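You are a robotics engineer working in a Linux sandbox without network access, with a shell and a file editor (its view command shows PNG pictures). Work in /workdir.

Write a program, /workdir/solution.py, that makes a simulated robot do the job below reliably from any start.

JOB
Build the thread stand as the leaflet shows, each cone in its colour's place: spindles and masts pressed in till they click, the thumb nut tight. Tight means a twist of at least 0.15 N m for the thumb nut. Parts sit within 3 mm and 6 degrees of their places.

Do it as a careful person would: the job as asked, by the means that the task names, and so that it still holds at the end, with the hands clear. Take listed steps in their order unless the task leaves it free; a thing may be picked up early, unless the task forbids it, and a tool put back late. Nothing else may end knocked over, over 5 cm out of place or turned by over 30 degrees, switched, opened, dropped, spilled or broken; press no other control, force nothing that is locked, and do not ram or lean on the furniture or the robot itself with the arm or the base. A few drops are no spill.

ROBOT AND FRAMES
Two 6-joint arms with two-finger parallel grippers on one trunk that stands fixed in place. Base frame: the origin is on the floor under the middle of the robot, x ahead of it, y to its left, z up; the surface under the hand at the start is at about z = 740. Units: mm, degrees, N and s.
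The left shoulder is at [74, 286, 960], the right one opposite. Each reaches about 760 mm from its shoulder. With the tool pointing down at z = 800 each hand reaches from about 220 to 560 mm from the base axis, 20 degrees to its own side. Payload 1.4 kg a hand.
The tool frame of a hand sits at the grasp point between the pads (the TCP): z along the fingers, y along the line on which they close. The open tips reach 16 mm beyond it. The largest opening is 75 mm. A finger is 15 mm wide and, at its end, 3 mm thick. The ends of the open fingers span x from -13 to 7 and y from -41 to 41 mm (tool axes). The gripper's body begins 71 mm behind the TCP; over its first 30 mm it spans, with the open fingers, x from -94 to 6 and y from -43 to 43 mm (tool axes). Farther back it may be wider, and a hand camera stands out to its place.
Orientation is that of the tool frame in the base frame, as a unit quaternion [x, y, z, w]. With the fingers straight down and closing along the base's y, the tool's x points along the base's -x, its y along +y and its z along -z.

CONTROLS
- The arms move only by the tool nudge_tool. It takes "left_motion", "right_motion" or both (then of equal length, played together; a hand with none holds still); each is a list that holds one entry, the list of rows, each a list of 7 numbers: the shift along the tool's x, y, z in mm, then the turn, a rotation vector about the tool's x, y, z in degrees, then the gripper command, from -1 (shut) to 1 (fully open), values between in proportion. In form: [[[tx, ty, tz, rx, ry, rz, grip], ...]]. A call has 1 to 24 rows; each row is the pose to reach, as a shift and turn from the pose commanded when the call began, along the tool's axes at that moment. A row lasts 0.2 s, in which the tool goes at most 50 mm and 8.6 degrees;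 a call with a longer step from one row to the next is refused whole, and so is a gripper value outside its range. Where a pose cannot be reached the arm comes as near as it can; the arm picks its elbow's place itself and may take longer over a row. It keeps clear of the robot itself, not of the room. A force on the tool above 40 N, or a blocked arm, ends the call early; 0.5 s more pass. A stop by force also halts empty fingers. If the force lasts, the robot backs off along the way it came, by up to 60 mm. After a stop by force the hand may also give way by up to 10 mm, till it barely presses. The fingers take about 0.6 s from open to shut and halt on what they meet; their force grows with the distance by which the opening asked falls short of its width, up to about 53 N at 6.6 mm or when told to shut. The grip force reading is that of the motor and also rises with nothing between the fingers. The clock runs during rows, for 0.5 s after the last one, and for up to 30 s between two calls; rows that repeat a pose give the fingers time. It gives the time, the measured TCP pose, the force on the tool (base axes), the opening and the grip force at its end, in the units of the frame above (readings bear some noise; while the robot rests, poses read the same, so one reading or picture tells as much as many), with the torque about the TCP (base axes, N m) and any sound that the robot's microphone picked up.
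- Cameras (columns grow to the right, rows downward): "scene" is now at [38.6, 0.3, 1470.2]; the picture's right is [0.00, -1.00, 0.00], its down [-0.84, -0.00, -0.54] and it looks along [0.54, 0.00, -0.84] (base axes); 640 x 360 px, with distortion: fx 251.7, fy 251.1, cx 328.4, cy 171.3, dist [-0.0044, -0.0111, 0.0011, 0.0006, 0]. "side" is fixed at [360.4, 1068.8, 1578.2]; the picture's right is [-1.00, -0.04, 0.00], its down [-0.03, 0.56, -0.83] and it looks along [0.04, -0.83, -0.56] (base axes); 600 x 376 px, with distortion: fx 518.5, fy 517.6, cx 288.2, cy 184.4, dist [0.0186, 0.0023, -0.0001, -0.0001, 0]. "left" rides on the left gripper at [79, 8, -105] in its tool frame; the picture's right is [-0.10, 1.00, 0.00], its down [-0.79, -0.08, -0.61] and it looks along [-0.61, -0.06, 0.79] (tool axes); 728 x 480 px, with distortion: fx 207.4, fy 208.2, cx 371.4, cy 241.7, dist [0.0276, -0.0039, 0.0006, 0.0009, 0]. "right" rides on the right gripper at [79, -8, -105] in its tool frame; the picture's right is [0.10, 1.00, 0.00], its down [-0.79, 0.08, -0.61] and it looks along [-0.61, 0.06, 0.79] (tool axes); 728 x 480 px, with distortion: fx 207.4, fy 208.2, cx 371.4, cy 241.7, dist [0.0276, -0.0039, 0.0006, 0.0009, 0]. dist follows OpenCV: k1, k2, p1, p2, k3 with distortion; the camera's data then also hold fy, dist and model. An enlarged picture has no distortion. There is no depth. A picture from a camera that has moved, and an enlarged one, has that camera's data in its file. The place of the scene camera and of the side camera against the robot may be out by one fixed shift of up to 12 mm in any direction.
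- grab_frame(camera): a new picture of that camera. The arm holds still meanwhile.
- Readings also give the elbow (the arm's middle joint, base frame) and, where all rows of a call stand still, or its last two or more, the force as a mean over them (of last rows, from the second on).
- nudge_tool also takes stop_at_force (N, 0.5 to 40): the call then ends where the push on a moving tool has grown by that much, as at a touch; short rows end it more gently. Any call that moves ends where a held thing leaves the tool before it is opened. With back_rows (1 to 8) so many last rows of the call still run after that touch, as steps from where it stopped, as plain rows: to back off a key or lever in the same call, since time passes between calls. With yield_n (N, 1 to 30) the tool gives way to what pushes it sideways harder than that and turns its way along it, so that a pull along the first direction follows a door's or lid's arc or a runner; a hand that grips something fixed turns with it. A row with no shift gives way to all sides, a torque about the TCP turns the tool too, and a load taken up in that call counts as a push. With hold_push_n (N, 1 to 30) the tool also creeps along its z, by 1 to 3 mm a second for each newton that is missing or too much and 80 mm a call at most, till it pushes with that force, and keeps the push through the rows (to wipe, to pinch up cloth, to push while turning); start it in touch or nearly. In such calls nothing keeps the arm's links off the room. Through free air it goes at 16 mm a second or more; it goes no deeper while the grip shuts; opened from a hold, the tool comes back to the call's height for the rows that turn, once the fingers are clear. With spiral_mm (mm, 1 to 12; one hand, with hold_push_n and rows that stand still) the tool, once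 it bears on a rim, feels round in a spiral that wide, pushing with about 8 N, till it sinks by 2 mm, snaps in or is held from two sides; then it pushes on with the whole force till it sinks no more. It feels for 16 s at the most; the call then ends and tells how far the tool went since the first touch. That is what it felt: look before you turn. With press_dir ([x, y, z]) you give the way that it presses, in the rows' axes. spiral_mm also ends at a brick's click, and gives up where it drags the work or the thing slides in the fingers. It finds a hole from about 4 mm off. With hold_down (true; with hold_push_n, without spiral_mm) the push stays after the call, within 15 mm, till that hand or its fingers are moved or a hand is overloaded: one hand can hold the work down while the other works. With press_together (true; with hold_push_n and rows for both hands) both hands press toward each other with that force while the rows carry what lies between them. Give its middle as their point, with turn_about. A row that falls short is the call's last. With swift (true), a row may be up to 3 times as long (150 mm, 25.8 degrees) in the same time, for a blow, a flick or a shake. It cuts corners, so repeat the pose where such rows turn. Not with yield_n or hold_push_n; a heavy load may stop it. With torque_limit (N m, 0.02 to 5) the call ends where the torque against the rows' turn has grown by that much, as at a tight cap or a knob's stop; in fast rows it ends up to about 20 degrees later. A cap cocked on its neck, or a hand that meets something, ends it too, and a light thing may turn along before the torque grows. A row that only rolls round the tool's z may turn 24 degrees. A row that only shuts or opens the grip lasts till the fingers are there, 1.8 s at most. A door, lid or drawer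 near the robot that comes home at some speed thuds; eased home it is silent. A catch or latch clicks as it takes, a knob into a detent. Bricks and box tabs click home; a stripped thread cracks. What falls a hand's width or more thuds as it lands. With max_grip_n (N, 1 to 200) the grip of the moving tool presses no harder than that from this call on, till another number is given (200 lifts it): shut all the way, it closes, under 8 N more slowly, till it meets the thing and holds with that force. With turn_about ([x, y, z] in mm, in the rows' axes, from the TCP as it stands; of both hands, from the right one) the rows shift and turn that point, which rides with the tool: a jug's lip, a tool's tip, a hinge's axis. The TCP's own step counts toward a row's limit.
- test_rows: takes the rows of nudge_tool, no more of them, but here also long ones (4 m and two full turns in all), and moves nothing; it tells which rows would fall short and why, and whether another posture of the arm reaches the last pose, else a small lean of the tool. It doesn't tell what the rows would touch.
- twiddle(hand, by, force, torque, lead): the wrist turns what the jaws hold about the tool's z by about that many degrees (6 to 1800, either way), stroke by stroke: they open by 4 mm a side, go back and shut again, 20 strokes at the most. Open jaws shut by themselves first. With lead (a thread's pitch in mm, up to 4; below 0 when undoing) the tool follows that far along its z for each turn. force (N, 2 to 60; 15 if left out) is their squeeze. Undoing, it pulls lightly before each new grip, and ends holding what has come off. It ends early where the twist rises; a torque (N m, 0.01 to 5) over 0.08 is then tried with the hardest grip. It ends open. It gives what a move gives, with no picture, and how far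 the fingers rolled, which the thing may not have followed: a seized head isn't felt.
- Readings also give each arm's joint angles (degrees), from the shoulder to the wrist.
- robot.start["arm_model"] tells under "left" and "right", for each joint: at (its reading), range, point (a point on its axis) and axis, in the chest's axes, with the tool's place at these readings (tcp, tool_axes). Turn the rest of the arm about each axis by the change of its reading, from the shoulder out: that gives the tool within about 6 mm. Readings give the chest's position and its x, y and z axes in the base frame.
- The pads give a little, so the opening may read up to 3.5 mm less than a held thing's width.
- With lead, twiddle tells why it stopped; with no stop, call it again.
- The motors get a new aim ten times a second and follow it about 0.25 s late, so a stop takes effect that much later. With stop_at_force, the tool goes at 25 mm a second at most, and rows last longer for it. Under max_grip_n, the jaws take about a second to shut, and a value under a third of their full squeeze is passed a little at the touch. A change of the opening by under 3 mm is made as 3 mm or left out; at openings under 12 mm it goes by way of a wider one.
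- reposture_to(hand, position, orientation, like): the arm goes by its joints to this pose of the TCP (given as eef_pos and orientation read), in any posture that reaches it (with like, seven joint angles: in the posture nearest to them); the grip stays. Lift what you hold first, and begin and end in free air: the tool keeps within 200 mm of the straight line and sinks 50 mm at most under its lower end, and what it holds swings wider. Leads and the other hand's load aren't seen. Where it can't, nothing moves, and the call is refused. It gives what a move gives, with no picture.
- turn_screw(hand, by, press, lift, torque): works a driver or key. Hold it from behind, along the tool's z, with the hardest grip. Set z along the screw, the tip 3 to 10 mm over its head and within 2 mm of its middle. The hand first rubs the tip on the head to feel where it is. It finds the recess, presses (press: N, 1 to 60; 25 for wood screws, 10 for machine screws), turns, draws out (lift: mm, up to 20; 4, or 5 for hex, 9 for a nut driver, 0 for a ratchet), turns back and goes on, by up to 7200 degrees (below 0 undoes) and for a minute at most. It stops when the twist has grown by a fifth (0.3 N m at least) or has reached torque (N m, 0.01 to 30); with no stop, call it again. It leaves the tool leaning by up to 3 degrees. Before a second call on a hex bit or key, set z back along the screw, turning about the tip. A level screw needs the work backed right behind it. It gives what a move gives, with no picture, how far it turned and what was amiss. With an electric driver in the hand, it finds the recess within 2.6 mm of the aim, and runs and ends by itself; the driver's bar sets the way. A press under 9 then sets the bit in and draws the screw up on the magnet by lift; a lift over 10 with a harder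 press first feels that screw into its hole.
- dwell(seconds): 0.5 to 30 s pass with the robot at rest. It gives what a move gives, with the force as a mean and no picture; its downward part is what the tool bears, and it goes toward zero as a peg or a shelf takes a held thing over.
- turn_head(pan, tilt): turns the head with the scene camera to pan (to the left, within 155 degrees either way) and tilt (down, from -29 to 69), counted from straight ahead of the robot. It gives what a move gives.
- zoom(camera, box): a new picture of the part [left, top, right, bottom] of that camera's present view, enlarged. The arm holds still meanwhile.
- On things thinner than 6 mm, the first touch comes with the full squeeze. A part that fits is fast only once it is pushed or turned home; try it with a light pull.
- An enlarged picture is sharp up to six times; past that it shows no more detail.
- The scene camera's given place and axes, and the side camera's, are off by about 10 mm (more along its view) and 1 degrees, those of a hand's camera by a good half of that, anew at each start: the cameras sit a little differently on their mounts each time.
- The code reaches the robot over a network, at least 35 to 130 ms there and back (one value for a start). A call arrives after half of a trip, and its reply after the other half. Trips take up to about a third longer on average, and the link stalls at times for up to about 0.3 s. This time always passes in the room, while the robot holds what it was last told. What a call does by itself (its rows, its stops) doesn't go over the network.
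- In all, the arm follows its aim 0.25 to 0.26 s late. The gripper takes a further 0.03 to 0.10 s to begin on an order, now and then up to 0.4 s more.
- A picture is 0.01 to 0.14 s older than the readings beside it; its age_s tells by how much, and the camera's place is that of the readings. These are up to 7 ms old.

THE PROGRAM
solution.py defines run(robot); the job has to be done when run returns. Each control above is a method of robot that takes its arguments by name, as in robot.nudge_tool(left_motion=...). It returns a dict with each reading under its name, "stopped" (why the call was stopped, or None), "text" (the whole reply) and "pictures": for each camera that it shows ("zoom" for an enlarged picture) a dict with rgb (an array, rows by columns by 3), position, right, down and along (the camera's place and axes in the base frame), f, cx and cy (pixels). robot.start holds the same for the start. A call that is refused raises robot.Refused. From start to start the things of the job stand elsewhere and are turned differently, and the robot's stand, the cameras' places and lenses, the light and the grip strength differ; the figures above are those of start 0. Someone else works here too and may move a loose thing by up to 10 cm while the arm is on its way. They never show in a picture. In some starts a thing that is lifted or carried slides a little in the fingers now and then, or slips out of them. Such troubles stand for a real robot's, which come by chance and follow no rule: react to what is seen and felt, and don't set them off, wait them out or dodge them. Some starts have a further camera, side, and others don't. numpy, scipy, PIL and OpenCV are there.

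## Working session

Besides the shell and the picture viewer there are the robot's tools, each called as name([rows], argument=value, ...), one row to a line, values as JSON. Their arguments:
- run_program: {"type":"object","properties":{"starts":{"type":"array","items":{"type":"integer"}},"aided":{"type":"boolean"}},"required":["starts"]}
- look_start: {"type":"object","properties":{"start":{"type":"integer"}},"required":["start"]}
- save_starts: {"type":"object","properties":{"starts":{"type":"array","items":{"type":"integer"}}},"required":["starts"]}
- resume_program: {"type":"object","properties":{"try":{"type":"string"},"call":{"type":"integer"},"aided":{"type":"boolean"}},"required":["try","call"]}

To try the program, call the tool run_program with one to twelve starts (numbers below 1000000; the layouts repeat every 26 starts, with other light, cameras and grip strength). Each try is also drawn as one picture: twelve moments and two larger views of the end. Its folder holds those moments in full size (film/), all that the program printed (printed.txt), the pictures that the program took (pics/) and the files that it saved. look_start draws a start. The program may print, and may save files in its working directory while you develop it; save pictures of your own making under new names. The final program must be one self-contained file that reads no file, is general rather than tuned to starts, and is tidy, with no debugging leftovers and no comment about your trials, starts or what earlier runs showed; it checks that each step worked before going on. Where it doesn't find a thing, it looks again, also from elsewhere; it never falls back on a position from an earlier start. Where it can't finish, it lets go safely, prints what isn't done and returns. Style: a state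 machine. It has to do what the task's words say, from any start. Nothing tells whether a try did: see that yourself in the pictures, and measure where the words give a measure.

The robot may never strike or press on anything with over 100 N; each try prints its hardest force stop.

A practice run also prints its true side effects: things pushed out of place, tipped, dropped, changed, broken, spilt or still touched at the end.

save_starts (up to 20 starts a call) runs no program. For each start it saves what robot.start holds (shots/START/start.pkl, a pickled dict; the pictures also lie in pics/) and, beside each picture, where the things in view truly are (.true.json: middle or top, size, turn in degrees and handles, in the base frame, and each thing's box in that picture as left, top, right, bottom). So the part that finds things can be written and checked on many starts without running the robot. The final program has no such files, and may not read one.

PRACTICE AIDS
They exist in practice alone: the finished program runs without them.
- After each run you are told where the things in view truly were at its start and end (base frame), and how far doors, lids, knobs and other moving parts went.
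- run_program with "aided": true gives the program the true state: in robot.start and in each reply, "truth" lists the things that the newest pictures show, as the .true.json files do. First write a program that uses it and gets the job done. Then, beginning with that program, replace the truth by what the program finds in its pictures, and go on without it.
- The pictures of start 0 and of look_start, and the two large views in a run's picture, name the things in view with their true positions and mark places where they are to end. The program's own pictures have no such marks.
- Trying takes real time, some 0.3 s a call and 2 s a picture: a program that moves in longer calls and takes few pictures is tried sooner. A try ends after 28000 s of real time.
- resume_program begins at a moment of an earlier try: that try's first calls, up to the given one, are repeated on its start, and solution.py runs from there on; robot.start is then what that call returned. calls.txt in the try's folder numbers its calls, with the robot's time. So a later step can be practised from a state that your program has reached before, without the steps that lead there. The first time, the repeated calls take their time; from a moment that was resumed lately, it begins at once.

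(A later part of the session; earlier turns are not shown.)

resume_program(try="034_start215", call=601, aided=true)

```text
start 215: the program ran to its end; ended at 1082 s after 39 calls; force stops 0; side effects: none; picture: runs/037_start215/film.png
truly, at the start (base frame, mm): cone dish middle [689.0, 355.0, 754.0], turned 95.0 degrees; cone holder middle [548.0, 177.0, 771.0], turned 27.0 degrees; navy thread cone middle [640.0, 206.0, 801.0], turned -59.0 degrees; cone dish middle [475.0, 279.0, 754.0], turned 162.0 degrees; cone holder middle [388.0, -7.0, 771.0], turned 89.0 degrees; pink thread cone middle [603.0, 505.0, 762.0], turned -176.0 degrees; cone dish middle [456.0, 71.0, 754.0], turned -154.0 degrees; cone holder middle [577.0, 356.0, 771.0], turned 121.0 degrees; yellow thread cone middle [475.0, 500.0, 792.0], turned -125.0 degrees; thread guide middle [695.0, -331.0, 757.0], turned -163.0 degrees; spacer collar middle [430.0, -365.0, 761.0], turned -90.0 degrees; spindle middle [430.0, -190.0, 802.0], turned -90.0 degrees; spindle middle [430.0, -245.0, 802.0], turned -90.0 degrees; spindle middle [430.0, -300.0, 802.0], turned -90.0 degrees; black mast middle [505.0, -200.0, 818.0], turned -90.0 degrees; silver mast middle [505.0, -275.0, 826.0], turned -90.0 degrees
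truly, at the end (base frame, mm): cone dish middle [561.0, -64.0, 774.0], turned 26.0 degrees; cone holder middle [602.0, 10.0, 795.0], turned -15.0 degrees; navy thread cone middle [645.0, 87.0, 825.0], turned -50.0 degrees; cone dish middle [644.0, 85.0, 774.0], turned 125.0 degrees; cone holder middle [643.0, 85.0, 795.0], turned 130.0 degrees; pink thread cone middle [602.0, 9.0, 825.0], turned 7.0 degrees; cone dish middle [601.0, 10.0, 774.0], turned 167.0 degrees; cone holder middle [560.0, -64.0, 795.0], turned 63.0 degrees; yellow thread cone middle [559.0, -64.0, 825.0], turned 175.0 degrees; thread guide middle [471.0, 179.0, 757.0], turned -75.0 degrees; spacer collar middle [430.0, -365.0, 761.0], turned -90.0 degrees; spindle middle [602.0, 10.0, 805.0], turned -101.0 degrees; spindle middle [561.0, -64.0, 805.0], turned -105.0 degrees; black mast middle [661.0, -22.0, 838.0], turned -119.0 degrees; silver mast middle [661.0, -22.0, 956.0], turned -119.0 degrees; thumb nut middle [390.0, -266.0, 756.0], turned -64.0 degrees
Trying again, because nudge_tool was refused: row 1 steps farther than a row can; nothing moved.
Trying again, because nudge_tool was refused: row 1 steps farther than a row can; nothing moved.
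Trying again, because nudge_tool was refused: row 1 steps farther than a row can; nothing moved.
Trying again, because nudge_tool was refused: row 1 steps farther than a row can; nothing moved.
Trying again, because nudge_tool was refused: row 1 steps farther than a row can; nothing moved.
Trying again, because nudge_tool was refused: row 1 steps farther than a row can; nothing moved.
Trying again, because nudge_tool was refused: row 1 steps farther than a row can; nothing moved.
Trying again, because nudge_tool was refused: row 1 steps farther than a row can; nothing moved.
Trying again, because nudge_tool was refused: row 1 steps farther than a row can; nothing moved.
Trying again, because nudge_tool was refused: row 1 steps farther than a row can; nothing moved.
Trying again, because nudge_tool was refused: row 1 steps farther than a row can; nothing moved.
Trying again, because nudge_tool was refused: row 1 steps farther than a row can; nothing moved.
Trying again, because nudge_tool was refused: row 1 steps farther than a row can; nothing moved.
Trying again, because nudge_tool was refused: row 1 steps farther than a row can; nothing moved.
Trying again, because nudge_tool was refused: row 1 steps farther than a row can; nothing moved.
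Stopped because nudge_tool was refused: row 1 steps farther than a row can; nothing moved.
Not fitted: nut. The nut is not tight.
```

```bash
cd /workdir && grep -v "spot\|fit[0-9]" runs/037_start215/say.txt | cut -c1-200 | head -50; head -3 runs/037_start215/calls.txt; tail -42 runs/037_start215/calls.txt | head -14; sed -n '598,604p' runs/034_start215/calls.txt
```

```text
[601] MOVE nut [ 383.83 -273.51  749.09] 0 l p45 az-39 d0 $1.9 -> [422.54 368.59 761.3 ] l p45 az-65 d0 $1.6
[602] TEXT nudge_tool stops so far: 2
[603] TEXT nudge_tool left hand out of reach, approached as far as the arm can: row 1 (row 1: joint 4 at its end (1 is at the shoulder); short by 22.0 mm and 4.0 degrees) | stops so far: 2
[603] CAPSIZE trouble the left arm was stopped: out of reach
[603] STATE choose tries 0 t 1048.4
[603] STATE survey tries 0 t 1048.4
[604] TEXT nudge_tool stops so far: 2
[605] TEXT reposture_to stops so far: 2
[606] TEXT nudge_tool stops so far: 2
[606] TROUBLE Setback('nudge_tool was refused: row 1 steps farther than a row can; nothing moved')
[606] STATE recover tries 1 t 1052.9
[607] TEXT dwell stops so far: 2
[607] STATE survey tries 1 t 1054.7
[607] TROUBLE Setback('nudge_tool was refused: row 1 steps farther than a row can; nothing moved')
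[607] STATE recover tries 2 t 1054.7
[608] TEXT dwell stops so far: 2
[608] STATE survey tries 2 t 1056.4
[608] TROUBLE Setback('nudge_tool was refused: row 1 steps farther than a row can; nothing moved')
[608] STATE recover tries 3 t 1056.4
[609] TEXT dwell stops so far: 2
[609] STATE survey tries 3 t 1058.2
[609] TROUBLE Setback('nudge_tool was refused: row 1 steps farther than a row can; nothing moved')
[609] STATE recover tries 4 t 1058.2
[610] TEXT dwell stops so far: 2
[610] STATE survey tries 4 t 1060.0
[610] TROUBLE Setback('nudge_tool was refused: row 1 steps farther than a row can; nothing moved')
[610] STATE recover tries 5 t 1060.0
[611] TEXT dwell stops so far: 2
[611] STATE survey tries 5 t 1061.8
[611] TROUBLE Setback('nudge_tool was refused: row 1 steps farther than a row can; nothing moved')
[611] STATE recover tries 6 t 1061.8
[612] TEXT dwell stops so far: 2
[612] STATE survey tries 6 t 1063.6
[612] TROUBLE Setback('nudge_tool was refused: row 1 steps farther than a row can; nothing moved')
[612] STATE recover tries 7 t 1063.6
[613] TEXT dwell stops so far: 2
[613] STATE survey tries 7 t 1065.4
[613] TROUBLE Setback('nudge_tool was refused: row 1 steps farther than a row can; nothing moved')
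[613] STATE recover tries 8 t 1065.4
[614] TEXT dwell stops so far: 2
[614] STATE survey tries 8 t 1067.2
[614] TROUBLE Setback('nudge_tool was refused: row 1 steps farther than a row can; nothing moved')
[614] STATE recover tries 9 t 1067.2
[615] TEXT dwell stops so far: 2
[615] STATE survey tries 9 t 1068.9
[615] TROUBLE Setback('nudge_tool was refused: row 1 steps farther than a row can; nothing moved')
[615] STATE recover tries 10 t 1068.9
[616] TEXT dwell stops so far: 2
[616] STATE survey tries 10 t 1070.7
[616] TROUBLE Setback('nudge_tool was refused: row 1 steps farther than a row can; nothing moved')
1 2.7 s nudge_tool
2 3.7 s reposture_to
3 5.2 s nudge_tool
582 1000.1 s nudge_tool
583 1003.3 s nudge_tool
584 1005.4 s nudge_tool
585 1005.5 s zoom
586 1011.2 s nudge_tool
587 1013.5 s nudge_tool
588 1015.1 s nudge_tool
589 1019.5 s nudge_tool
590 1019.7 s zoom
591 1019.8 s zoom
592 1022.3 s nudge_tool
593 1027.5 s nudge_tool
594 1029.4 s nudge_tool
595 1030.8 s nudge_tool
598 1039.1 s nudge_tool
599 1040.3 s nudge_tool
600 1042.1 s nudge_tool
601 1042.3 s zoom
602 1042.7 s zoom
603 1048.5 s nudge_tool
604 1048.6 s zoom
```

View /workdir/runs/037_start215/film.png

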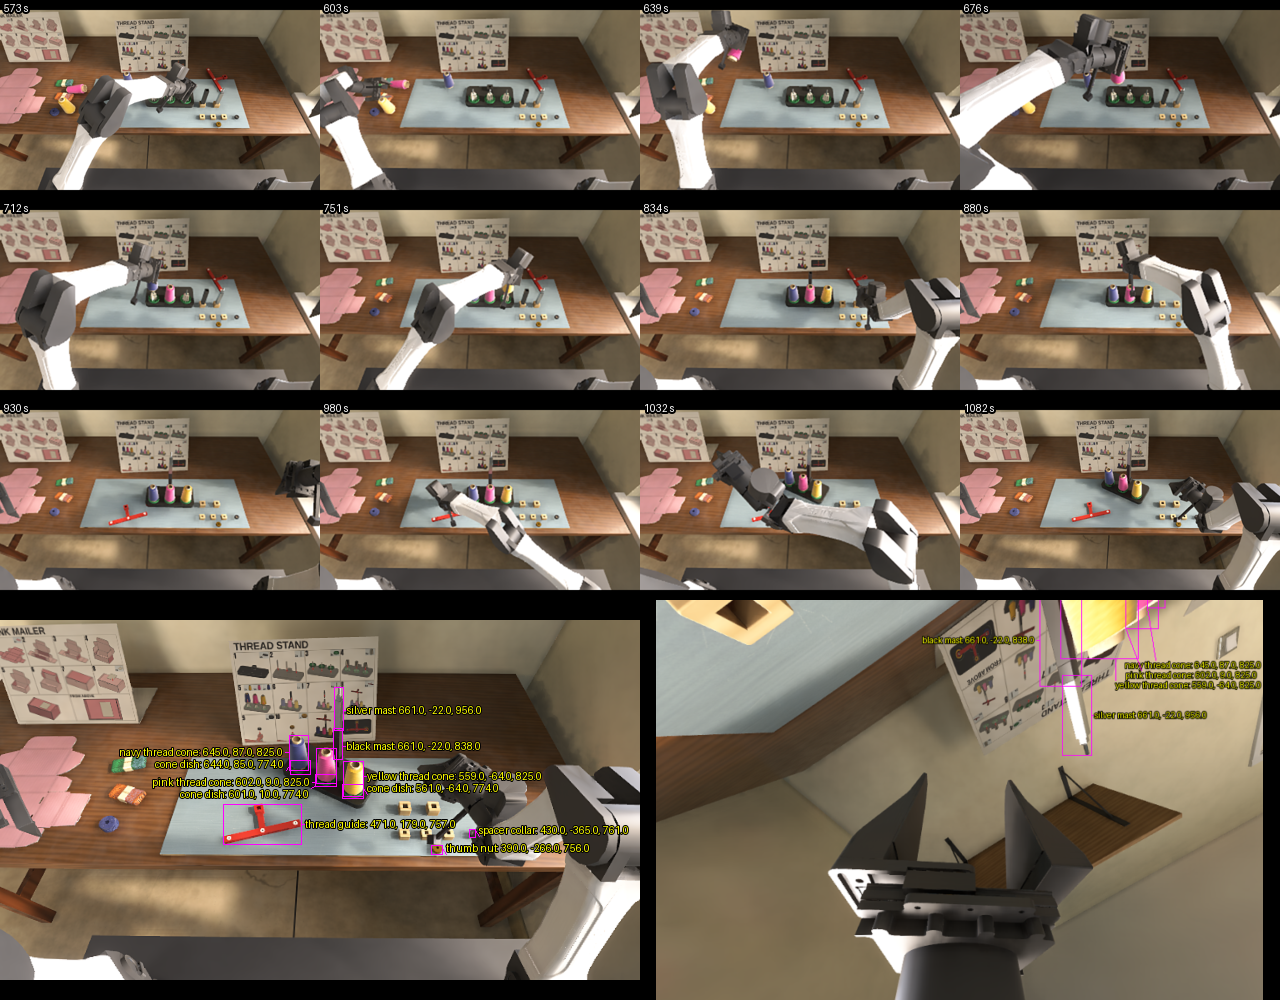

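```bash
cd /workdir && ls && ls src && wc -l src/* && cat src/45_robot*
```

```text
__pycache__
build.py
bundle.py
data.py
dg.sh
dims.py
ed.py
exp.py
geo.py
kin0.py
lib.py
mont.py
off.py
ov.py
pics
plot.py
refit.py
replay.py
runs
say.txt
seg.sh
shots
solution.py
src
start0
survey0021.jpg
t1.py
t10.py
t11.py
t12.py
t13.py
t14.py
t15.py
t16.py
t17.py
t2.py
t3.py
t4.py
t5.py
t6.py
t7.py
t8.py
t9.py
tmp
tplan.py
truth.py
tsurvey.py
00_head.py
10_math.py
20_shape.py
25_parts.py
30_vision.py
40_kinematics.py
45_robot.py
50_world.py
55_plan.py
57_survey.py
58_search.py
60_steps.py
65_nut.py
70_machine.py
95_dev.py
    23 src/00_head.py
   109 src/10_math.py
   191 src/20_shape.py
   156 src/25_parts.py
   239 src/30_vision.py
   138 src/40_kinematics.py
   296 src/45_robot.py
   225 src/50_world.py
   264 src/55_plan.py
   297 src/57_survey.py
    81 src/58_search.py
   353 src/60_steps.py
   131 src/65_nut.py
   224 src/70_machine.py
   161 src/95_dev.py
  2888 total
# ---------------------------------------------------------------- the robot

OPEN = 75.0


def finger_balls():
    """Centres and radii of balls that fill a finger whose inner face is y = 0."""
    balls = []
    for z, back, thick in ((14.4, -6, 2.4), (10, -9, 3), (5, -13.5, 4), (0, -18, 5), (-6, -23.5, 6), (-13, -30, 7),
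                           (-21, -37, 10), (-30, -45, 14), (-41, -56, 19), (-56, -70, 24)):
        r = thick / 2
        count = int(np.ceil((6.3 - back - thick) / max(thick, 5))) + 1
        balls += [(x, r, z, r) for x in np.linspace(back + r, 6.3 - r, count)]
    return np.array(balls)


def palm_balls():
    x, y, z = grid(np.linspace(-99, 1, 9), np.linspace(-38, 38, 7), (-72, -84, -96))
    shell = (z == -72) | (x == 1) | (np.abs(y) == 38)
    motor = [(-44, 0, z, 34) for z in (-120, -150, -180)]
    stick = [(x, 0, -112, 8) for x in (15, 30, 45, 60)]
    return np.vstack([np.c_[x, y, z, np.full(len(x), 6.0)][shell], motor, stick])


FINGER_BALLS, PALM_BALLS = finger_balls(), palm_balls()
# Balls on the arm: between which two joints, how far along, and the radius.
LIMB_BALLS = [(2, 3, t, 42) for t in np.linspace(0, 1, 6)] + [(5, 4, 0, 42), (5, 4, 0.65, 35), (5, 4, 1, 36), (3, 4, 0.5, 34)]


class Link:
    """Passes calls to the robot and its readings on to the arms."""

    def __init__(self, robot):
        self.robot = robot
        self.reading = robot.start
        self.heard = []
        self.arms = [Arm(self, 'left', 1), Arm(self, 'right', -1)]

    def call(self, control, **arguments):
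        try:
            reply = getattr(self.robot, control)(**arguments)
        except self.robot.Refused as refusal:
            raise Setback(f'{control} was refused: {refusal}') from None
        dev_call(self, control, arguments, reply)  #DEV
        self.heard += [line for line in reply['text'].splitlines() if line.startswith('heard')]
        if 'left_eef_pos' in reply:
            self.reading = reply
            for arm in self.arms:
                arm.update()
        return reply


class Camera:
    def __init__(self, link, name, eye, picture):
        self.link, self.name, self.eye = link, name, eye
        self.field = View(picture, eye)

    def whole(self):
        return View(self.link.call('grab_frame', camera=self.name)['pictures'][self.name], self.eye)

    def zoom(self, middle, half):
        middle = np.clip(middle, half, self.field.size - half)
        box = [float(v) for v in (*(middle - half), *(middle + half))]
        return self.link.call('zoom', camera=self.name, box=box)['pictures']['zoom']

    def window(self, points, border):
        """The corners of the picture's part that holds these points and so many millimetres round them."""
        uv, depth = self.field.project(points)
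        border = border * self.field.f[0] / max(depth.min(), 50)
        return np.clip([uv.min(0) - border, uv.max(0) + border], 0, self.field.size)

    def closeup(self, points, border=0.0):
        low, high = self.window(points, border)
        share = np.clip(((high - low) / self.field.size).max(), 1 / 6, 1)
        return self.whole() if share > 0.84 else View(self.zoom((low + high) / 2, self.field.size / 2 * share), self.eye)

    def mosaic(self, points, focal=1300.0):
        """One sharp picture of all these points, put together from enlarged ones."""
        low, high = self.window(points, 0)
        power = focal / self.field.f[0]
        half = self.field.size / power / 2
        counts = np.ceil((high - low) / (2 * half - 4)).astype(int)
        centre = (self.field.c - low - 2) * power
        size = tuple(int(v) for v in (high - low - 4) * power)
        total = np.zeros((size[1], size[0], 4), np.float32)
        for middle in np.transpose(grid(*[np.linspace(a, b, n) for a, b, n in zip(low + half, high - half, counts)])):
            tile = View(self.zoom(middle, half), self.eye)
            fade = np.outer(*[np.minimum(np.arange(n) + 1, n - np.arange(n)).clip(0, 40) for n in tile.size[::-1]])
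            scale = focal / tile.f[0]
            place = np.c_[np.eye(2) * scale, centre + PIXEL_ORIGIN - scale * tile.c]
            total += cv2.warpAffine(np.float32(np.dstack([tile.rgb * fade[..., None], fade])), place, size)
        rgb = np.uint8(total[..., :3] / np.maximum(total[..., 3:], 1e-3) + 0.5)
        return View(dict(rgb=rgb, f=focal, cx=centre[0], cy=centre[1]), self.eye)


class Arm:
    """One arm: its readings, its true pose as far as known, and its motions."""

    def __init__(self, link, name, side):
        self.link, self.name, self.side = link, name, side
        self.q = self.joints()
        picture = link.reading['pictures'][name]
        self.model = Calibration(side, inv(self.read_pose()) @ camera_pose(picture), self.q)
        self.order = self.q.copy()
        self.adrift = True
        self.droop = np.zeros(6)
        self.rubbing = np.zeros(6)
        self.grip = 1.0
        self.load = self.hold = None
        self.missed = []
        self.way_out = None
        self.eye = Body('lens', np.eye(4))
        self.tool = Body('palm', np.eye(4), self.eye)
        self.fingers = [Body(kind, np.eye(4), self.tool) for kind in ('finger', 'thumb')]
        self.camera = Camera(link, name, self.eye, picture)
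        self.update()

    def read(self, what):
        return np.array(self.link.reading[f'{self.name}_{what}'], float)

    def read_pose(self):
        return frame(Rotation.from_quat(self.read('orientation')).as_matrix(), self.read('eef_pos'))

    def joints(self):
        """The joint angles, made finer by the other readings."""
        q = self.read('joint angles')[[0, 1, 3, 4, 5, 6]]
        tool, points, _ = skeleton(self.side, q)
        elbow = jacobian(self.side, q, points[2])[:3] * (1, 1, 0, 0, 0, 0)
        J = np.vstack([np.eye(6), jacobian(self.side, q, tool[:3, 3]), elbow])
        misfit = np.r_[np.zeros(6), change(tool, self.read_pose()), self.read('elbow') - points[2]]
        noise = np.repeat([0.03, 0.1, 0.05, 0.1], [6, 3, 3, 3])
        return q + np.linalg.lstsq(J / noise[:, None], misfit / noise, rcond=None)[0]

    def update(self):
        self.q = self.joints()
        self.gap = float(self.read('finger_gap'))
        self.eye.pose = self.model.camera(self.q)
        self.tool.local = inv(self.model.mount())
        for finger, side in zip(self.fingers, (1, -1)):
            finger.local = shift(y=side * self.gap / 2)

    @property
    def root(self):
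        return self.model.joints(self.q)[0]

    @property
    def bodies(self):
        return [self.eye, self.tool, *self.fingers]

    def limbs(self):
        """The arm's links as bodies."""
        points = self.model.joints(self.q)
        cube = np.array(list(itertools.product((-38, 38), repeat=3)))
        return [Body('limb', np.eye(4), shape=Shape().solid(np.vstack([a + cube, b + cube])))
                for a, b in zip(points[[1, 2, 3, 4]], points[[2, 3, 5, 5]])]

    def hand_balls(self, gap):
        """Balls (centre and radius, tool axes) that fill the hand at this opening."""
        finger = FINGER_BALLS + (0, gap / 2, 0, 0)
        lens = np.r_[apply(self.model.mount(), (0, 0, -8)), 19]
        return np.vstack([finger, finger * (1, -1, 1, 1), PALM_BALLS, lens])

    def balls(self, q, gap, carried=None):
        """World balls of arm, hand and load (points in tool axes) for each of the postures q."""
        hand = self.hand_balls(gap)
        if carried is not None:
            hand = np.vstack([hand, np.c_[carried, np.zeros(len(carried))]])
        joints = self.model.joints(q)
        limbs = [joints[:, a] + (joints[:, b] - joints[:, a]) * t for a, b, t, _ in LIMB_BALLS]
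        centres = np.concatenate([apply(self.model.tool(q), hand[:, :3]), np.stack(limbs, 1)], 1)
        return centres, np.r_[hand[:, 3], [radius for *_, radius in LIMB_BALLS]]

    def play(self, orders, **options):
        """Sends joint orders, one for each row; steps too long for a row are divided."""
        orders = np.vstack([self.order, orders])
        tools = forward(self.side, orders)
        steps = change(tools[:-1], tools[1:])
        parts = np.maximum(norm(steps[:, :3], axis=1) / 42, norm(steps[:, 3:], axis=1) / 7.8).astype(int) + 1
        orders = np.vstack([np.linspace(a, b, n + 1)[1:] for a, b, n in zip(orders, orders[1:], parts)])
        for first in range(0, len(orders), 24):
            rows = orders[first:first + 24]
            steps = inv(forward(self.side, self.order)) @ forward(self.side, rows)
            steps = np.c_[steps[:, :3, 3], rotvec(steps[:, :3, :3]), np.full(len(rows), self.grip)]
            reply = self.link.call('nudge_tool', **{f'{self.name}_motion': [steps.tolist()]}, **options)
            self.order = rows[-1].copy()
            if reply['stopped'] or 'out of reach' in reply['text']:
                self.order = self.q + self.droop
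                self.adrift = True
                raise Setback(f'the {self.name} arm was stopped: {reply["stopped"] or "out of reach"}')

    def anchor(self):
        """In free air, makes sure that the robot's commanded pose is the one that the rows count from."""
        self.order = np.clip(self.q, LOWEST, HIGHEST)
        pose = forward(self.side, self.order)
        self.link.call('reposture_to', hand=self.name, position=pose[:3, 3].tolist(),
                       orientation=Rotation.from_matrix(pose[:3, :3]).as_quat().tolist(),
                       like=np.insert(self.order, 2, 0).tolist())
        self.droop = np.zeros(6)
        self.adrift = False

    def paced(self, waypoints, pace):
        """Postures along the waypoints, a row apart at this pace (mm a row), with a gentle start and end."""
        if np.isnan(waypoints).any():
            raise Setback(f'the {self.name} arm cannot reach')
        dense = [waypoints[:1]]
        for a, b in zip(waypoints, waypoints[1:]):
            dense.append(np.linspace(a, b, int(np.abs(b - a).max()) + 2)[1:])
        dense = np.vstack(dense)
        tools = forward(self.side, dense)
        step = change(tools[:-1], tools[1:])
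        effort = np.max([norm(step[:, :3], axis=1), 5.2 * norm(step[:, 3:], axis=1),
                         4.5 * np.abs(np.diff(dense, axis=0)).max(1)], axis=0)
        way = np.r_[0, np.cumsum(effort + 1e-9)] / pace
        count = int(way[-1]) + 3
        stride = np.minimum(1, np.minimum(np.arange(1, count + 1), np.arange(count, 0, -1)) / 2)
        marks = np.cumsum(stride) / stride.sum() * way[-1]
        return np.stack([np.interp(marks, way, column) for column in dense.T], 1)

    def drive(self, path, strain=0.0):
        """Goes through these postures, a row each, making up for the joints' droop and friction."""
        if slack(path).min() < -3:
            raise Setback(f'the {self.name} arm cannot reach')
        lags = []
        for step in np.diff(np.vstack([self.q, path]), axis=0):
            self.rubbing = np.clip(self.rubbing + step / 0.15, -1, 1)
            lags.append(FRICTION_LAG * self.rubbing)
        orders = path + self.droop + np.array(lags) + strain
        self.play(np.vstack([orders, orders[-1:]]))

    def follow(self, waypoints, pace=38.0, free=True, corners=False):
        """Goes along the waypoints, slowly if they are corners; in free air, what it falls short by is learnt as droop."""
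        start, path = self.q, np.vstack([self.q, waypoints])
        legs = [path[k:k + 2] for k in range(len(waypoints))] if corners else [path]
        self.drive(np.vstack([self.paced(leg, pace) for leg in legs]))
        if free:
            trust = np.clip(0.4 + np.abs(waypoints[-1] - start).max() / 40, 0, 0.8)
            J = self.model.jacobian(self.q, self.tool.at) * np.repeat([1, 3], 3)[:, None]
            short = np.linalg.solve(J.T @ J + 0.4 * np.eye(6), J.T @ J @ (waypoints[-1] - self.q))
            self.droop = self.droop + trust * short
            self.droop /= max(1.0, np.abs(self.droop).max() / 1.5)

    def line(self, pose, start=None):
        """Postures that take the tool straight to this pose."""
        start = self.tool.pose if start is None else start
        d = change(start, pose)
        return self.model.solve(between(start, pose, int(max(norm(d[:3]) / 8, norm(d[3:]) / 3)) + 1))

    def glide(self, pose, pace=12.0, free=True):
        self.follow(self.line(pose), pace, free)

    def miss(self, pose, point):
        """How far a point that rides with the tool is from where this tool pose would put it."""
        return apply(pose @ inv(self.tool.pose), point) - point

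    def settle(self, pose, point=None, within=1.0, tries=4):
        """Corrects the tool's pose till the point, as it rides with the tool, is near enough to its place."""
        local = np.zeros(3) if point is None else apply(inv(self.tool.pose), point)
        for _ in range(tries):
            if norm(self.miss(pose, apply(self.tool.pose, local)) * (1, 1, 0.6)) < within:
                return True
            self.glide(pose)
        return norm(self.miss(pose, apply(self.tool.pose, local)) * (1, 1, 0.6)) < within

    def set_gap(self, width):
        """The fingers go to this opening with the next motion."""
        self.grip = float(np.clip(2 * width / OPEN - 1, -1, 1))

    def open(self, width=OPEN):
        self.set_gap(width)
        self.play(np.array([self.order] * 2))

    def shut(self, force):
        self.grip = -1.0
        self.play(np.array([self.order] * 3), max_grip_n=force)

    def strain(self, q, force, point, torque=(0, 0, 0)):
        """How far the orders must lie beyond posture q for the joints' springs to put this load on the work."""
        J = self.model.jacobian(q, point)
        return (np.asarray(force, float) @ J[:3] * 0.18 / np.pi + np.asarray(torque, float) @ J[3:]) / STIFFNESS

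    def lean(self, q, force, point, torque=(0, 0, 0)):
        """From posture q, loads the work with a force (N, at the point) and a torque (N m)."""
        orders = self.paced(np.array([self.order, q + self.droop + self.strain(q, force, point, torque)]), 10.0)
        self.play(np.vstack([orders, orders[-1:]]))

    def relax(self):
        """Takes the load off whatever the hand touches."""
        self.lean(self.q, np.zeros(3), self.tool.at)

    def withdraw(self):
        """Leaves the narrow place that the hand is in."""
        if self.way_out is not None:
            pose, self.way_out = self.way_out, None
            path = self.line(pose)
            if (slack(path) > -3).any():
                self.follow(path[slack(path) > -3], 8.0 if self.load else 16.0, free=not self.load)
```

```bash
cd /workdir && cat src/70_machine.py && cat src/55_plan.py
```

```text
# ---------------------------------------------------------------- the state machine

PATIENCE = 16


class Job:
    """Each state is a method that does its work, checks it and returns the next state; a setback leads to `recover`."""

    def __init__(self, robot):
        self.world = World(Link(robot))
        self.seats = []
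        self.uncalibrated = list(self.world.arms)
        self.move = None
        self.fallback = self.orient
        self.surveyed = self.base_drawn = False
        self.twist = None
        self.progress = self.tries = 0
        self.trouble = None

    def run(self, state):
        while state:
            dev_state(self, state)  #DEV
            try:
                state = state()
            except Exception as trouble:
                dev_trouble(trouble)  #DEV
                self.trouble = trouble
                self.tries += 1
                state = self.recover if self.tries < PATIENCE else self.give_up

    def open_seats(self):
        """The empty places of the first step that is not complete."""
        filled = [part.seat for part in self.world.fitted()]
        empty = [seat for seat in self.seats if seat not in filled]
        return [seat for seat in empty if seat.step == empty[0].step]

    def wanted(self):
        return [part for name in dict.fromkeys(s.name for s in self.open_seats()) for part in self.world.loose(name)]

    def park(self):
        for arm in self.world.arms:
            self.world.park(arm)

    def orient(self):
        world = self.world
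        self.park()
        survey(world, aim_head(world, (0, 8, -8)[self.tries % 3]))
        self.seats = [Seat(k, name, place, world.base) for k, step in enumerate(LEAFLET) for name, place in step]
        self.surveyed = True
        return self.calibrate

    def calibrate(self):
        self.fallback = self.calibrate
        while self.uncalibrated:
            calibrate(self.world, self.uncalibrated[0])
            self.uncalibrated.pop(0)
        return self.choose

    def survey(self):
        self.fallback = self.survey
        self.park()
        survey(self.world, self.world.head.mosaic(OVERVIEW))
        self.surveyed = True
        return self.choose

    def search(self):
        self.fallback = self.survey
        name = self.open_seats()[0].name
        if not search(self.world, name):
            self.tries += 4
            raise Setback(f'no {name} was found')
        return self.choose

    def choose(self):
        world, seats = self.world, self.open_seats()
        self.fallback = self.choose
        if not seats:
            return self.finish if self.twist else self.screw
        if not self.surveyed and not (self.wanted() and undisturbed(world)):
            return self.survey
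        if not self.wanted():
            return self.search
        if not self.base_drawn and not world.fitted():
            return self.draw_base
        self.tries += 1
        if self.tries > PATIENCE:
            return self.give_up
        for part in self.wanted():
            world.surface(part)
        self.move = next(filter(None, (plan(world, self.wanted(), seat) for seat in seats)), None)
        return self.take if self.move else self.make_room

    def draw_base(self):
        way = base_shift(self.world) if self.tries < 3 else None
        if way is not None:
            self.fallback, self.surveyed = self.survey, False
            draw_base(self.world, way)
        self.base_drawn = True
        return self.choose

    def make_room(self):
        """No wanted part can be gripped: a neighbour has to go first, or the part must come nearer."""
        self.fallback, self.surveyed = self.survey, False
        parts = self.wanted()
        self.move = plan_clearing(self.world, parts)
        if self.move:
            return self.take
        if parts[0].kind != 'dish':
            raise Lost(parts[0], 'cannot be gripped where it seems to lie')
        rake(self.world, parts[0])
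        return self.survey

    def take(self):
        self.fallback, self.surveyed = self.choose, False
        say('MOVE', self.move.part.name, self.move.part.at, round(angle(self.move.part.axis, EZ)), desc(self.move.taking), '->', 'seat' if self.move.seat else self.move.target.pose[:3, 3], desc(self.move.putting))  #DEV
        take(self.world, self.move)
        return self.carry

    def carry(self):
        """Sees how the part sits in the fingers, and plans anew if that is not as meant."""
        move = self.move
        arm, part = move.taking.arm, move.part
        seen = measure(self.world, [arm.camera.closeup(part.corners, 25)], part, clasp(arm))
        slid = change(nearest_tool(part, part.pose, move.putting.grip, arm.tool.pose), arm.tool.pose)
        say('in hand', seen, slid, arm.gap)  #DEV
        move.attempts += 1
        if move.attempts > 2 or norm(slid[:3]) > 5 or norm(slid[3:]) > 6 or not seen:
            patience = 8 if KINDS[part.kind].snaps else 3 if seen else 1
            new_target(self.world, move, start_afresh=move.attempts > patience)
        return self.insert if move.seat else self.stage

    def stage(self):
        part = self.move.part
        descent = Descent(self.world, Body(part.kind, self.move.target.pose), self.move.putting)
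        descent.put_down()
        descent.release()
        part.onward = self.move.onward
        if not sight(self.world, part, [descent.arm], part.corners, RESTING):
            raise Lost(part)
        return self.choose

    def insert(self):
        descent = Descent(self.world, self.move.seat, self.move.putting)
        descent.insert()
        self.fallback = self.check
        descent.release(descent.kind.proud)
        return self.check

    def check(self):
        """Looks whether the part sits in its place; if it does not, it is taken again."""
        world, part, seat = self.world, self.move.part, self.move.seat
        kind, nominal = KINDS[part.kind], inv(seat.pose) @ part.pose
        self.fallback = self.choose
        seen = sight(world, part, [self.move.taking.arm], part.corners, SEATED)
        off = part.at - seat.at
        say('SEATED', part.name, seen, off, round(angle(part.axis, EZ), 1), 'yaw', round(bearing((inv(seat.pose) @ part.pose)[:3, 0]), 1), world.link.reading['time'], dev_truth(part))  #DEV
        if kind.snaps:
            part.pose = seat.pose @ nominal
        elif norm(off[:2]) > 4.5 or off[2] > kind.proud + 2 or angle(part.axis, EZ) > (8 if kind.proud else 3.5):
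            part.sunk = max(kind.lead - off[2], 0)
            raise Setback(f'the {part.name} does not sit in its place')
        part.attach(world.base)
        part.seat = seat
        if len(world.fitted()) > self.progress:
            self.progress, self.tries = len(world.fitted()), 0
        return self.choose if seen else self.survey

    def screw(self):
        self.fallback = self.survey
        screwing = Screwing(self.world, next(part for part in self.world.fitted() if part.kind == 'nut'))
        screwing.begin()
        screwing.run_down()
        self.twist = screwing.tighten()
        screwing.end()
        return self.survey

    def recover(self):
        """Frees the hands, sees what they still hold, and picks the work up again."""
        world, trouble = self.world, self.trouble
        print(f'Trying again, because {trouble}.')
        world.link.call('dwell', seconds=1.0)
        if isinstance(trouble, Lost) and trouble.part in world.parts:
            world.parts.remove(trouble.part)
            world.phantoms.append(trouble.part)
            self.fallback = self.survey
        for arm in world.arms:
            if arm.load and arm.gap < max(0.4 * self.move.taking.width, self.move.taking.width - 14):
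                world.parts.remove(arm.load)
                arm.load, self.fallback = None, self.survey
            if not arm.load and arm.grip == -1:
                arm.open(opening(arm.gap))
            arm.withdraw()
        return self.carry if any(arm.load for arm in world.arms) else self.fallback

    def finish(self):
        self.park()
        print(f'The thread stand is built, and its nut is tight at {self.twist:.2f} N m.')

    def give_up(self):
        """Puts down what is held, clears the hands away and tells what is left to do."""
        for arm in self.world.arms:
                if arm.load:
                    move = self.move
                    move.target, move.putting, move.seat = move.source, move.taking, None
                    arm.withdraw()
                    new_target(self.world, move, start_afresh=True)
                    self.stage()
                arm.load = None
                arm.open(opening(arm.gap))
                arm.withdraw()
                self.world.park(arm)
        undone = [name for step in LEAFLET for name, _ in step]
        for part in self.world.fitted():
            undone.remove(part.name)
        print(f'Stopped because {self.trouble or "the work made no headway"}.')
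        print(f'Not fitted: {", ".join(undone) or "nothing"}. The nut is {"tight" if self.twist else "not tight"}.')


def run(robot):
    if dev_run(robot): return  #DEV
    job = Job(robot)
    job.run(job.orient)
# ---------------------------------------------------------------- choosing grips

def lying(foot_radius, top_radius, length):
    """The pose of a tapered part on its side."""
    slope = np.degrees(np.arctan2(foot_radius - top_radius, length))
    return frame(about(1, 90 + slope), (0, 0, foot_radius * np.cos(np.radians(slope))))


def capsized(height):
    return frame(about(1, 180), (0, 0, height))


class Kind:
    """How parts of one kind are held, how they may rest, and how they go into their places.

    A hold is a point on the part, the bearing from which the fingers come, the part's width there,
    the point between the fingers that meets it, and a price.
    """

    def __init__(self, name, turn, holds, pitch, force, rests, lead, within,
                 free=99.0, level=0.0, near=3.5, drop=0.0, proud=0.0, snaps=False):
        self.name = name
        self.spins = spin(np.arange(0, 360, turn))
        self.round = turn < 90
        self.holds, self.pitch, self.force, self.rests = holds, pitch, force, rests
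        self.lead, self.within, self.free, self.level, self.near = lead, within, free, level, near
        self.drop, self.proud, self.snaps = drop, proud, snaps

    def grips(self):
        """Tool poses in the part's axes, their widths and their prices."""
        part, found = [Body(self.name, np.eye(4))], []
        for point, azimuth, width, pad, price in self.holds:
            pitch = self.pitch + np.arange(-180, 180, 7.5)
            R = aimed(azimuth, pitch)
            tools = frame(R, np.subtract(point, R @ np.array(pad, float)))
            finger = FINGER_BALLS + (0, width / 2 + 7, 0, 0)
            balls = np.vstack([finger, finger * (1, -1, 1, 1), PALM_BALLS, (84, 0, -111, 28)])
            free = clearance(apply(tools, balls[:, :3]), balls[:, 3], part) > 1
            prices = price + np.minimum(((pitch - self.pitch) / 22) ** 2, 5)
            found += [(t, width, p) for t, p in zip(tools[free], prices[free])]
        return tuple(np.array(x) for x in zip(*found))


FLAT = np.eye(4)
DEEP, MIDWAY, TIP = (-2, 0, 2), (0, 0, 7), (2, 0, 11)
GUIDE_HOLDS = [(point, azimuth + way, width, pad, price) for way in (0, 180) for point, azimuth, width, pad, price in (
    ((0, 0, 11), 0, 23.5, MIDWAY, 0), ((-30, 0, 8), 0, 15.2, TIP, 1.5),
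    ((-SOCKET_X, -30, 8), 90, 18, TIP, 2.5), ((-SOCKET_X, 30, 8), 90, 18, TIP, 2.5))]
KINDS = {kind.name: kind for kind in (
    Kind('base', 360, [((SOCKET_X, 0, 36), 0, 31, MIDWAY, 0)], pitch=50, force=200, rests=[FLAT], lead=0, within=2.0),
    Kind('spindle', 10, [((0, 0, 52), 0, 8, DEEP, 0), ((0, 0, 52), 0, 8, (3, 0, 13), 3)],
         pitch=50, force=200, rests=[frame(about(1, 92), (0, 0, 7.3))], lead=14, within=1.1, level=2, snaps=True),
    Kind('dish', 10, [((0, 0, 8.5), 0, 58, TIP, 0), ((-7, 0, 8.5), 0, 57, TIP, 4), ((0, 0, 3), 0, 58, TIP, 12)],
         pitch=45, force=20, rests=[FLAT, capsized(11), lying(29, 29, 11)], lead=86, within=2.0, free=2.5, near=1.0),
    Kind('holder', 11.25, [((0, 0, 32), 0, 29, DEEP, 0), ((0, 0, 30), 0, 28, MIDWAY, 1.5), ((0, 0, 28), 0, 28, TIP, 5)],
         pitch=45, force=40, rests=[FLAT, lying(15.9, 12.6, 40), capsized(45)], lead=82, within=1.5, drop=24),
    Kind('cone', 10, [((0, 0, 72), 0, 44, DEEP, 0), ((0, 0, 55), 0, 47, DEEP, 1), ((0, 0, 86), 0, 42, MIDWAY, 2),
                      ((0, 0, 60), 0, 46, TIP, 4), ((0, 0, 20), 0, 53, (1, 0, 9), 6)],
         pitch=40, force=25, rests=[FLAT, lying(27.9, 19.6, 96)], lead=82, within=2.5, free=0, drop=6),
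    Kind('black mast', 90, [((0, 0, 118), 0, 18, DEEP, 0), ((0, 0, 122), 0, 18, MIDWAY, 1), ((0, 0, 80), 0, 18, TIP, 3)],
         pitch=42, force=200, rests=[frame(about(1, 90), (0, 0, 9))], lead=22.5, within=1.0, level=2, snaps=True),
    Kind('silver mast', 90, [((0, 0, 55), 0, 16, DEEP, 0), ((0, 0, 80), 0, 16, DEEP, 1), ((0, 0, 65), 0, 16, TIP, 3)],
         pitch=42, force=200, rests=[frame(about(1, 90), (0, 0, 8))], lead=22.5, within=1.0, level=2, snaps=True),
    Kind('guide', 360, GUIDE_HOLDS,
         pitch=45, force=40, rests=[FLAT, frame(about(1, 184), (0, 0, 15.8))], lead=37, within=1.0, near=2, proud=1),
    Kind('collar', 10, [((0, 0, 5.5), 0, 22, TIP, 0), ((0, 0, 6), 0, 22, (3, 0, 13), 2)],
         pitch=45, force=25, rests=[FLAT, lying(11, 11, 8)], lead=20.5, within=0.7, near=4, drop=6, proud=2),
    Kind('nut', 10, [((0, 0, 10.5), 0, 25, (1, 0, 9), 0), ((0, 0, 6), 0, 25, TIP, 12)],
         pitch=45, force=25, rests=[FLAT, lying(12.3, 12.3, 14), capsized(14)], lead=12.5, within=0.7,
         level=7.5, near=2.5, proud=8),
)}


def opening(width, play=22):
    return min(OPEN, width + play)


class Reach:
    """One checked way to hold a part at a site: by which arm and grip, how wide open, and from where the hand comes."""

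    def __init__(self, arm, grip, width, gap, tool, standoff, drop=0.0, price=0.0):
        self.arm, self.grip, self.width, self.gap, self.tool = arm, grip, width, gap, tool
        self.standoff, self.drop, self.price = standoff, drop, price


class Site:
    """A pose of a part, and the price of each way (arm and grip) to hold it there.

    The part leaves or enters the site straight from above. A part in a hand keeps its present grip.
    """

    def __init__(self, world, part, pose, lift=0.0, drop=0.0):
        self.world, self.part, self.pose, self.drop = world, part, pose, drop
        self.rise = EZ * (max(lift, 10) + 10)
        kind = KINDS[part.kind]
        self.grips, self.widths, prices = kind.grips
        holder = next((arm for arm in world.arms if arm.load is part), None)
        if holder:
            self.grips, self.widths, prices = (inv(part.pose) @ holder.tool.pose)[None], [holder.gap + 1], np.zeros(1)
        self.tools = pose @ kind.spins @ self.grips[:, None]
        self.prices = np.concatenate([self.estimate(arm) + (prices[:, None] / 2 if holder in (None, arm) else np.inf)
                                      for arm in world.arms])
        self.price = self.prices.min(1)
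        self.reaches = {}

    def estimate(self, arm):
        tools = self.tools
        outward = unit((self.pose[:3, 3] - arm.root) * (1, 1, 0))
        likely = ((tools[..., 2, 2] < 0.05) & (np.abs(tools[..., 2, 1]) < 0.62) & (tools[..., :3, 2] @ outward > -0.6)
                  & (apply(tools, arm.model.mount()[:3, 3])[..., 2] > TABLE_TOP + 12))
        prices = np.full(tools.shape[:2], np.inf)
        if likely.any():
            q = arm.model.solve(np.stack([tools[likely], moved(tools[likely], self.rise)]))
            room = slack(q).min(0)
            price = (8 / (np.maximum(room, 0) + 2) + ((q[0, :, 4] - 90) / 60) ** 2 + (q[0, :, 5] / 130) ** 2
                     + (tools[likely][:, 2, 1] / 0.4) ** 2 + (np.maximum(36 - q[1, :, 2], 0) / 8) ** 2)
            prices[likely] = np.where(room > 0, price, np.inf)
        for tool in arm.missed:
            prices += 10 * (norm(tools[..., :3, 3] - tool[:3, 3], axis=-1) + angle(tools[..., :3, 2], tool[:3, 2]) / 2 < 18)
        return prices

    def check(self, way):
        """Looks for a free approach for this way of holding, and settles its price."""
        arm, grip = self.world.arms[way // len(self.grips)], way % len(self.grips)
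        spins = [k for k in np.argsort(self.prices[way]) if np.isfinite(self.prices[way, k])][:14]
        best = None
        for k in spins:
            if best and self.prices[way, k] >= best.price:
                break
            reach = self.approach(arm, grip, self.tools[grip, k], self.prices[way, k])
            if reach and (not best or reach.price < best.price):
                best = reach
        self.reaches[way] = best
        self.price[way] = best.price if best else np.inf

    def best(self):
        """The cheapest way that has a free approach, or None."""
        while np.isfinite(self.price.min()) and self.price.argmin() not in self.reaches:
            self.check(self.price.argmin())
        return self.reaches.get(self.price.argmin())

    def approach(self, arm, grip, tool, price):
        width = self.widths[grip]
        rest = self.world.obstacles(arm, [self.part])
        floors = [b for b in rest if b.kind in ('table', 'mat', 'base')]
        rest = [b for b in rest if b not in floors and b.kind != 'clutter']

        def room(tools, gap, extra=()):
            q = arm.model.solve(np.array(tools))
            if slack(q).min() < 0:
                return -1.0
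            balls = arm.balls(q, gap)
            if clearance(*balls, floors).min() < 0.4:
                return -1.0
            return clearance(*balls, [*rest, *extra]).min()

        way_up = room([moved(tool, self.rise * t) for t in (0.5, 1)], width)
        for play, drop in itertools.product((22, 12), np.arange(0, self.drop + 1, 3)) if way_up > 1.5 else ():
            low, gap = moved(tool, unit(self.rise) * drop), opening(width, play)
            around = room([low], gap)
            if around > 1.5:
                break
        else:
            return None
        itself = [Body(self.part.kind, self.pose)]
        for standoff in (-45 * tool[:3, 2], 40 * unit(EZ - tool[:3, 2]), 40 * EZ, -45 * unit(tool[:3, 2] * (1, 1, 0))):
            way_in = room([moved(low, standoff * t) for t in (0.25, 0.5, 0.75, 1)], gap, itself)
            if way_in > 1.5:
                hand = arm.balls(arm.model.solve(np.array([low, moved(low, standoff / 2)])), gap)
                brush = 2 * max(4 - clearance(*hand, self.world.clutter).min(), 0)
                price += 6 / min(way_up, around, way_in) + drop / 8 + brush + (22 - play) / 4
                return Reach(arm, self.grips[grip], width, gap, tool, standoff, drop, price)
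        return None


def cheapest_chain(sites):
    """The ways and sites that take a part from the first site to the second; None if there are none."""
    count = len(sites)
    for _ in range(900):
        prices = np.array([site.price for site in sites]) + 4
        graph = np.full((count + prices.shape[1],) * 2, np.inf)
        graph[:count, count:], graph[count:, :count] = prices, prices.T
        length, after = dijkstra(graph, indices=1, return_predecessors=True)
        if not np.isfinite(length[0]):
            return None
        chain = [0]
        while chain[-1] != 1:
            chain.append(after[chain[-1]])
        links = [(sites[min(pair)], max(pair) - count) for pair in zip(chain, chain[1:])]
        unchecked = [(site, way) for site, way in links if way not in site.reaches]
        if not unchecked:
            return [(site, site.reaches[way]) for site, way in links]
        for site, way in unchecked:
            site.check(way)
    return None


def spare_sites(world, part, count=90):
    """Free places within easy reach where the part could be put down for a new grip."""
    kind, draw = KINDS[part.kind], world.dice.uniform
    others = [b for b in world.things() if b not in (part, world.mat)]
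    front = world.mat.at[0] - MAT_HALF[0]
    poses = [pose for pose in part.onward if clearance(apply(pose, part.shape.beads)[None], 0.0, others)[0] > 8]
    may_lie = part.axis[2] < 0.9 or kind.snaps
    for rest in [rest for rest in kind.rests if rest is FLAT or (may_lie and abs(rest[2, 2]) < 0.5)]:
        spots = np.c_[draw(front + 25, 620, 700), draw(-560, 560, 700), np.full(700, MAT_TOP)]
        tried = frame(about(2, draw(0, 360, 700)), spots) @ frame(p=-apply(rest, part.shape.ball[0]) * (1, 1, 0)) @ rest
        beads = apply(tried, part.shape.beads)
        beyond = world.off_mat(beads)[0]
        tried[beyond.min(1) > 0, 2, 3] -= MAT_TOP - TABLE_TOP
        beside = (beyond.min(1) > 12) & (beyond.max(1) < 130) & (beads[..., 0].min(1) > front + 5)
        flat = (beyond.max(1) < -5) | beside
        room = clearance(beads, 0.0, others, 60.0)
        distance = norm(np.abs(spots[:, :2]) - ROOT[:2], axis=1)
        order = np.argsort(np.abs(distance - 380) / 4 - room + draw(0, 25, 700))
        share = 14 if kind.round and rest is FLAT else count
        poses += [tried[k] for k in order if flat[k] and room[k] > 14][:share]
    return [Site(world, part, pose, drop=6 if part.parent else 0) for pose in poses]


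def seat_site(world, part, seat):
    kind = KINDS[part.kind]
    return Site(world, part, seat.pose, kind.lead, kind.drop)


class Move:
    """A part's next move: how it is taken, and where and how it is put. Without a seat it is only put down."""

    def __init__(self, part, chain, seat):
        self.part = part
        (self.source, self.taking), (self.target, self.putting) = chain[:2]
        self.seat = seat if len(chain) == 2 else None
        self.price = sum(reach.price + 4 for _, reach in chain)
        self.onward = [site.pose for site, _ in chain[3:-1:2]]
        self.attempts = 0


def plan(world, parts, seat):
    """The cheapest move that brings one of the parts to the seat, or nearer to it; None if there is none."""
    ends = [[Site(world, part, part.pose, part.sunk), seat_site(world, part, seat)] for part in parts if part.name == seat.name]
    moves = []
    for spare in (False, True):
        for source, target in ends:
            if source.best() and not any(spare and move.price < 21 for move in moves):
                chain = cheapest_chain([source, target] + (spare_sites(world, source.part) if spare else []))
                moves += [Move(source.part, chain, seat)] if chain else []
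    return min(moves, key=lambda move: move.price, default=None)


def plan_clearing(world, parts):
    """A move that takes away a loose neighbour which keeps the hands from one of these parts, or None."""
    for part in parts:
        for neighbour in sorted(world.loose(), key=lambda p: norm(p.middle - part.middle))[1:4]:
            without = copy.copy(world)
            without.parts = [p for p in world.parts if p is not neighbour]
            if not Site(without, part, part.pose, part.sunk).best():
                continue
            source = Site(world, neighbour, neighbour.pose, neighbour.sunk)
            for site in spare_sites(world, neighbour):
                chain = norm(site.pose[:3, 3] - part.middle) > 150 and cheapest_chain([source, site])
                if chain:
                    return Move(neighbour, chain, None)
    return None
```

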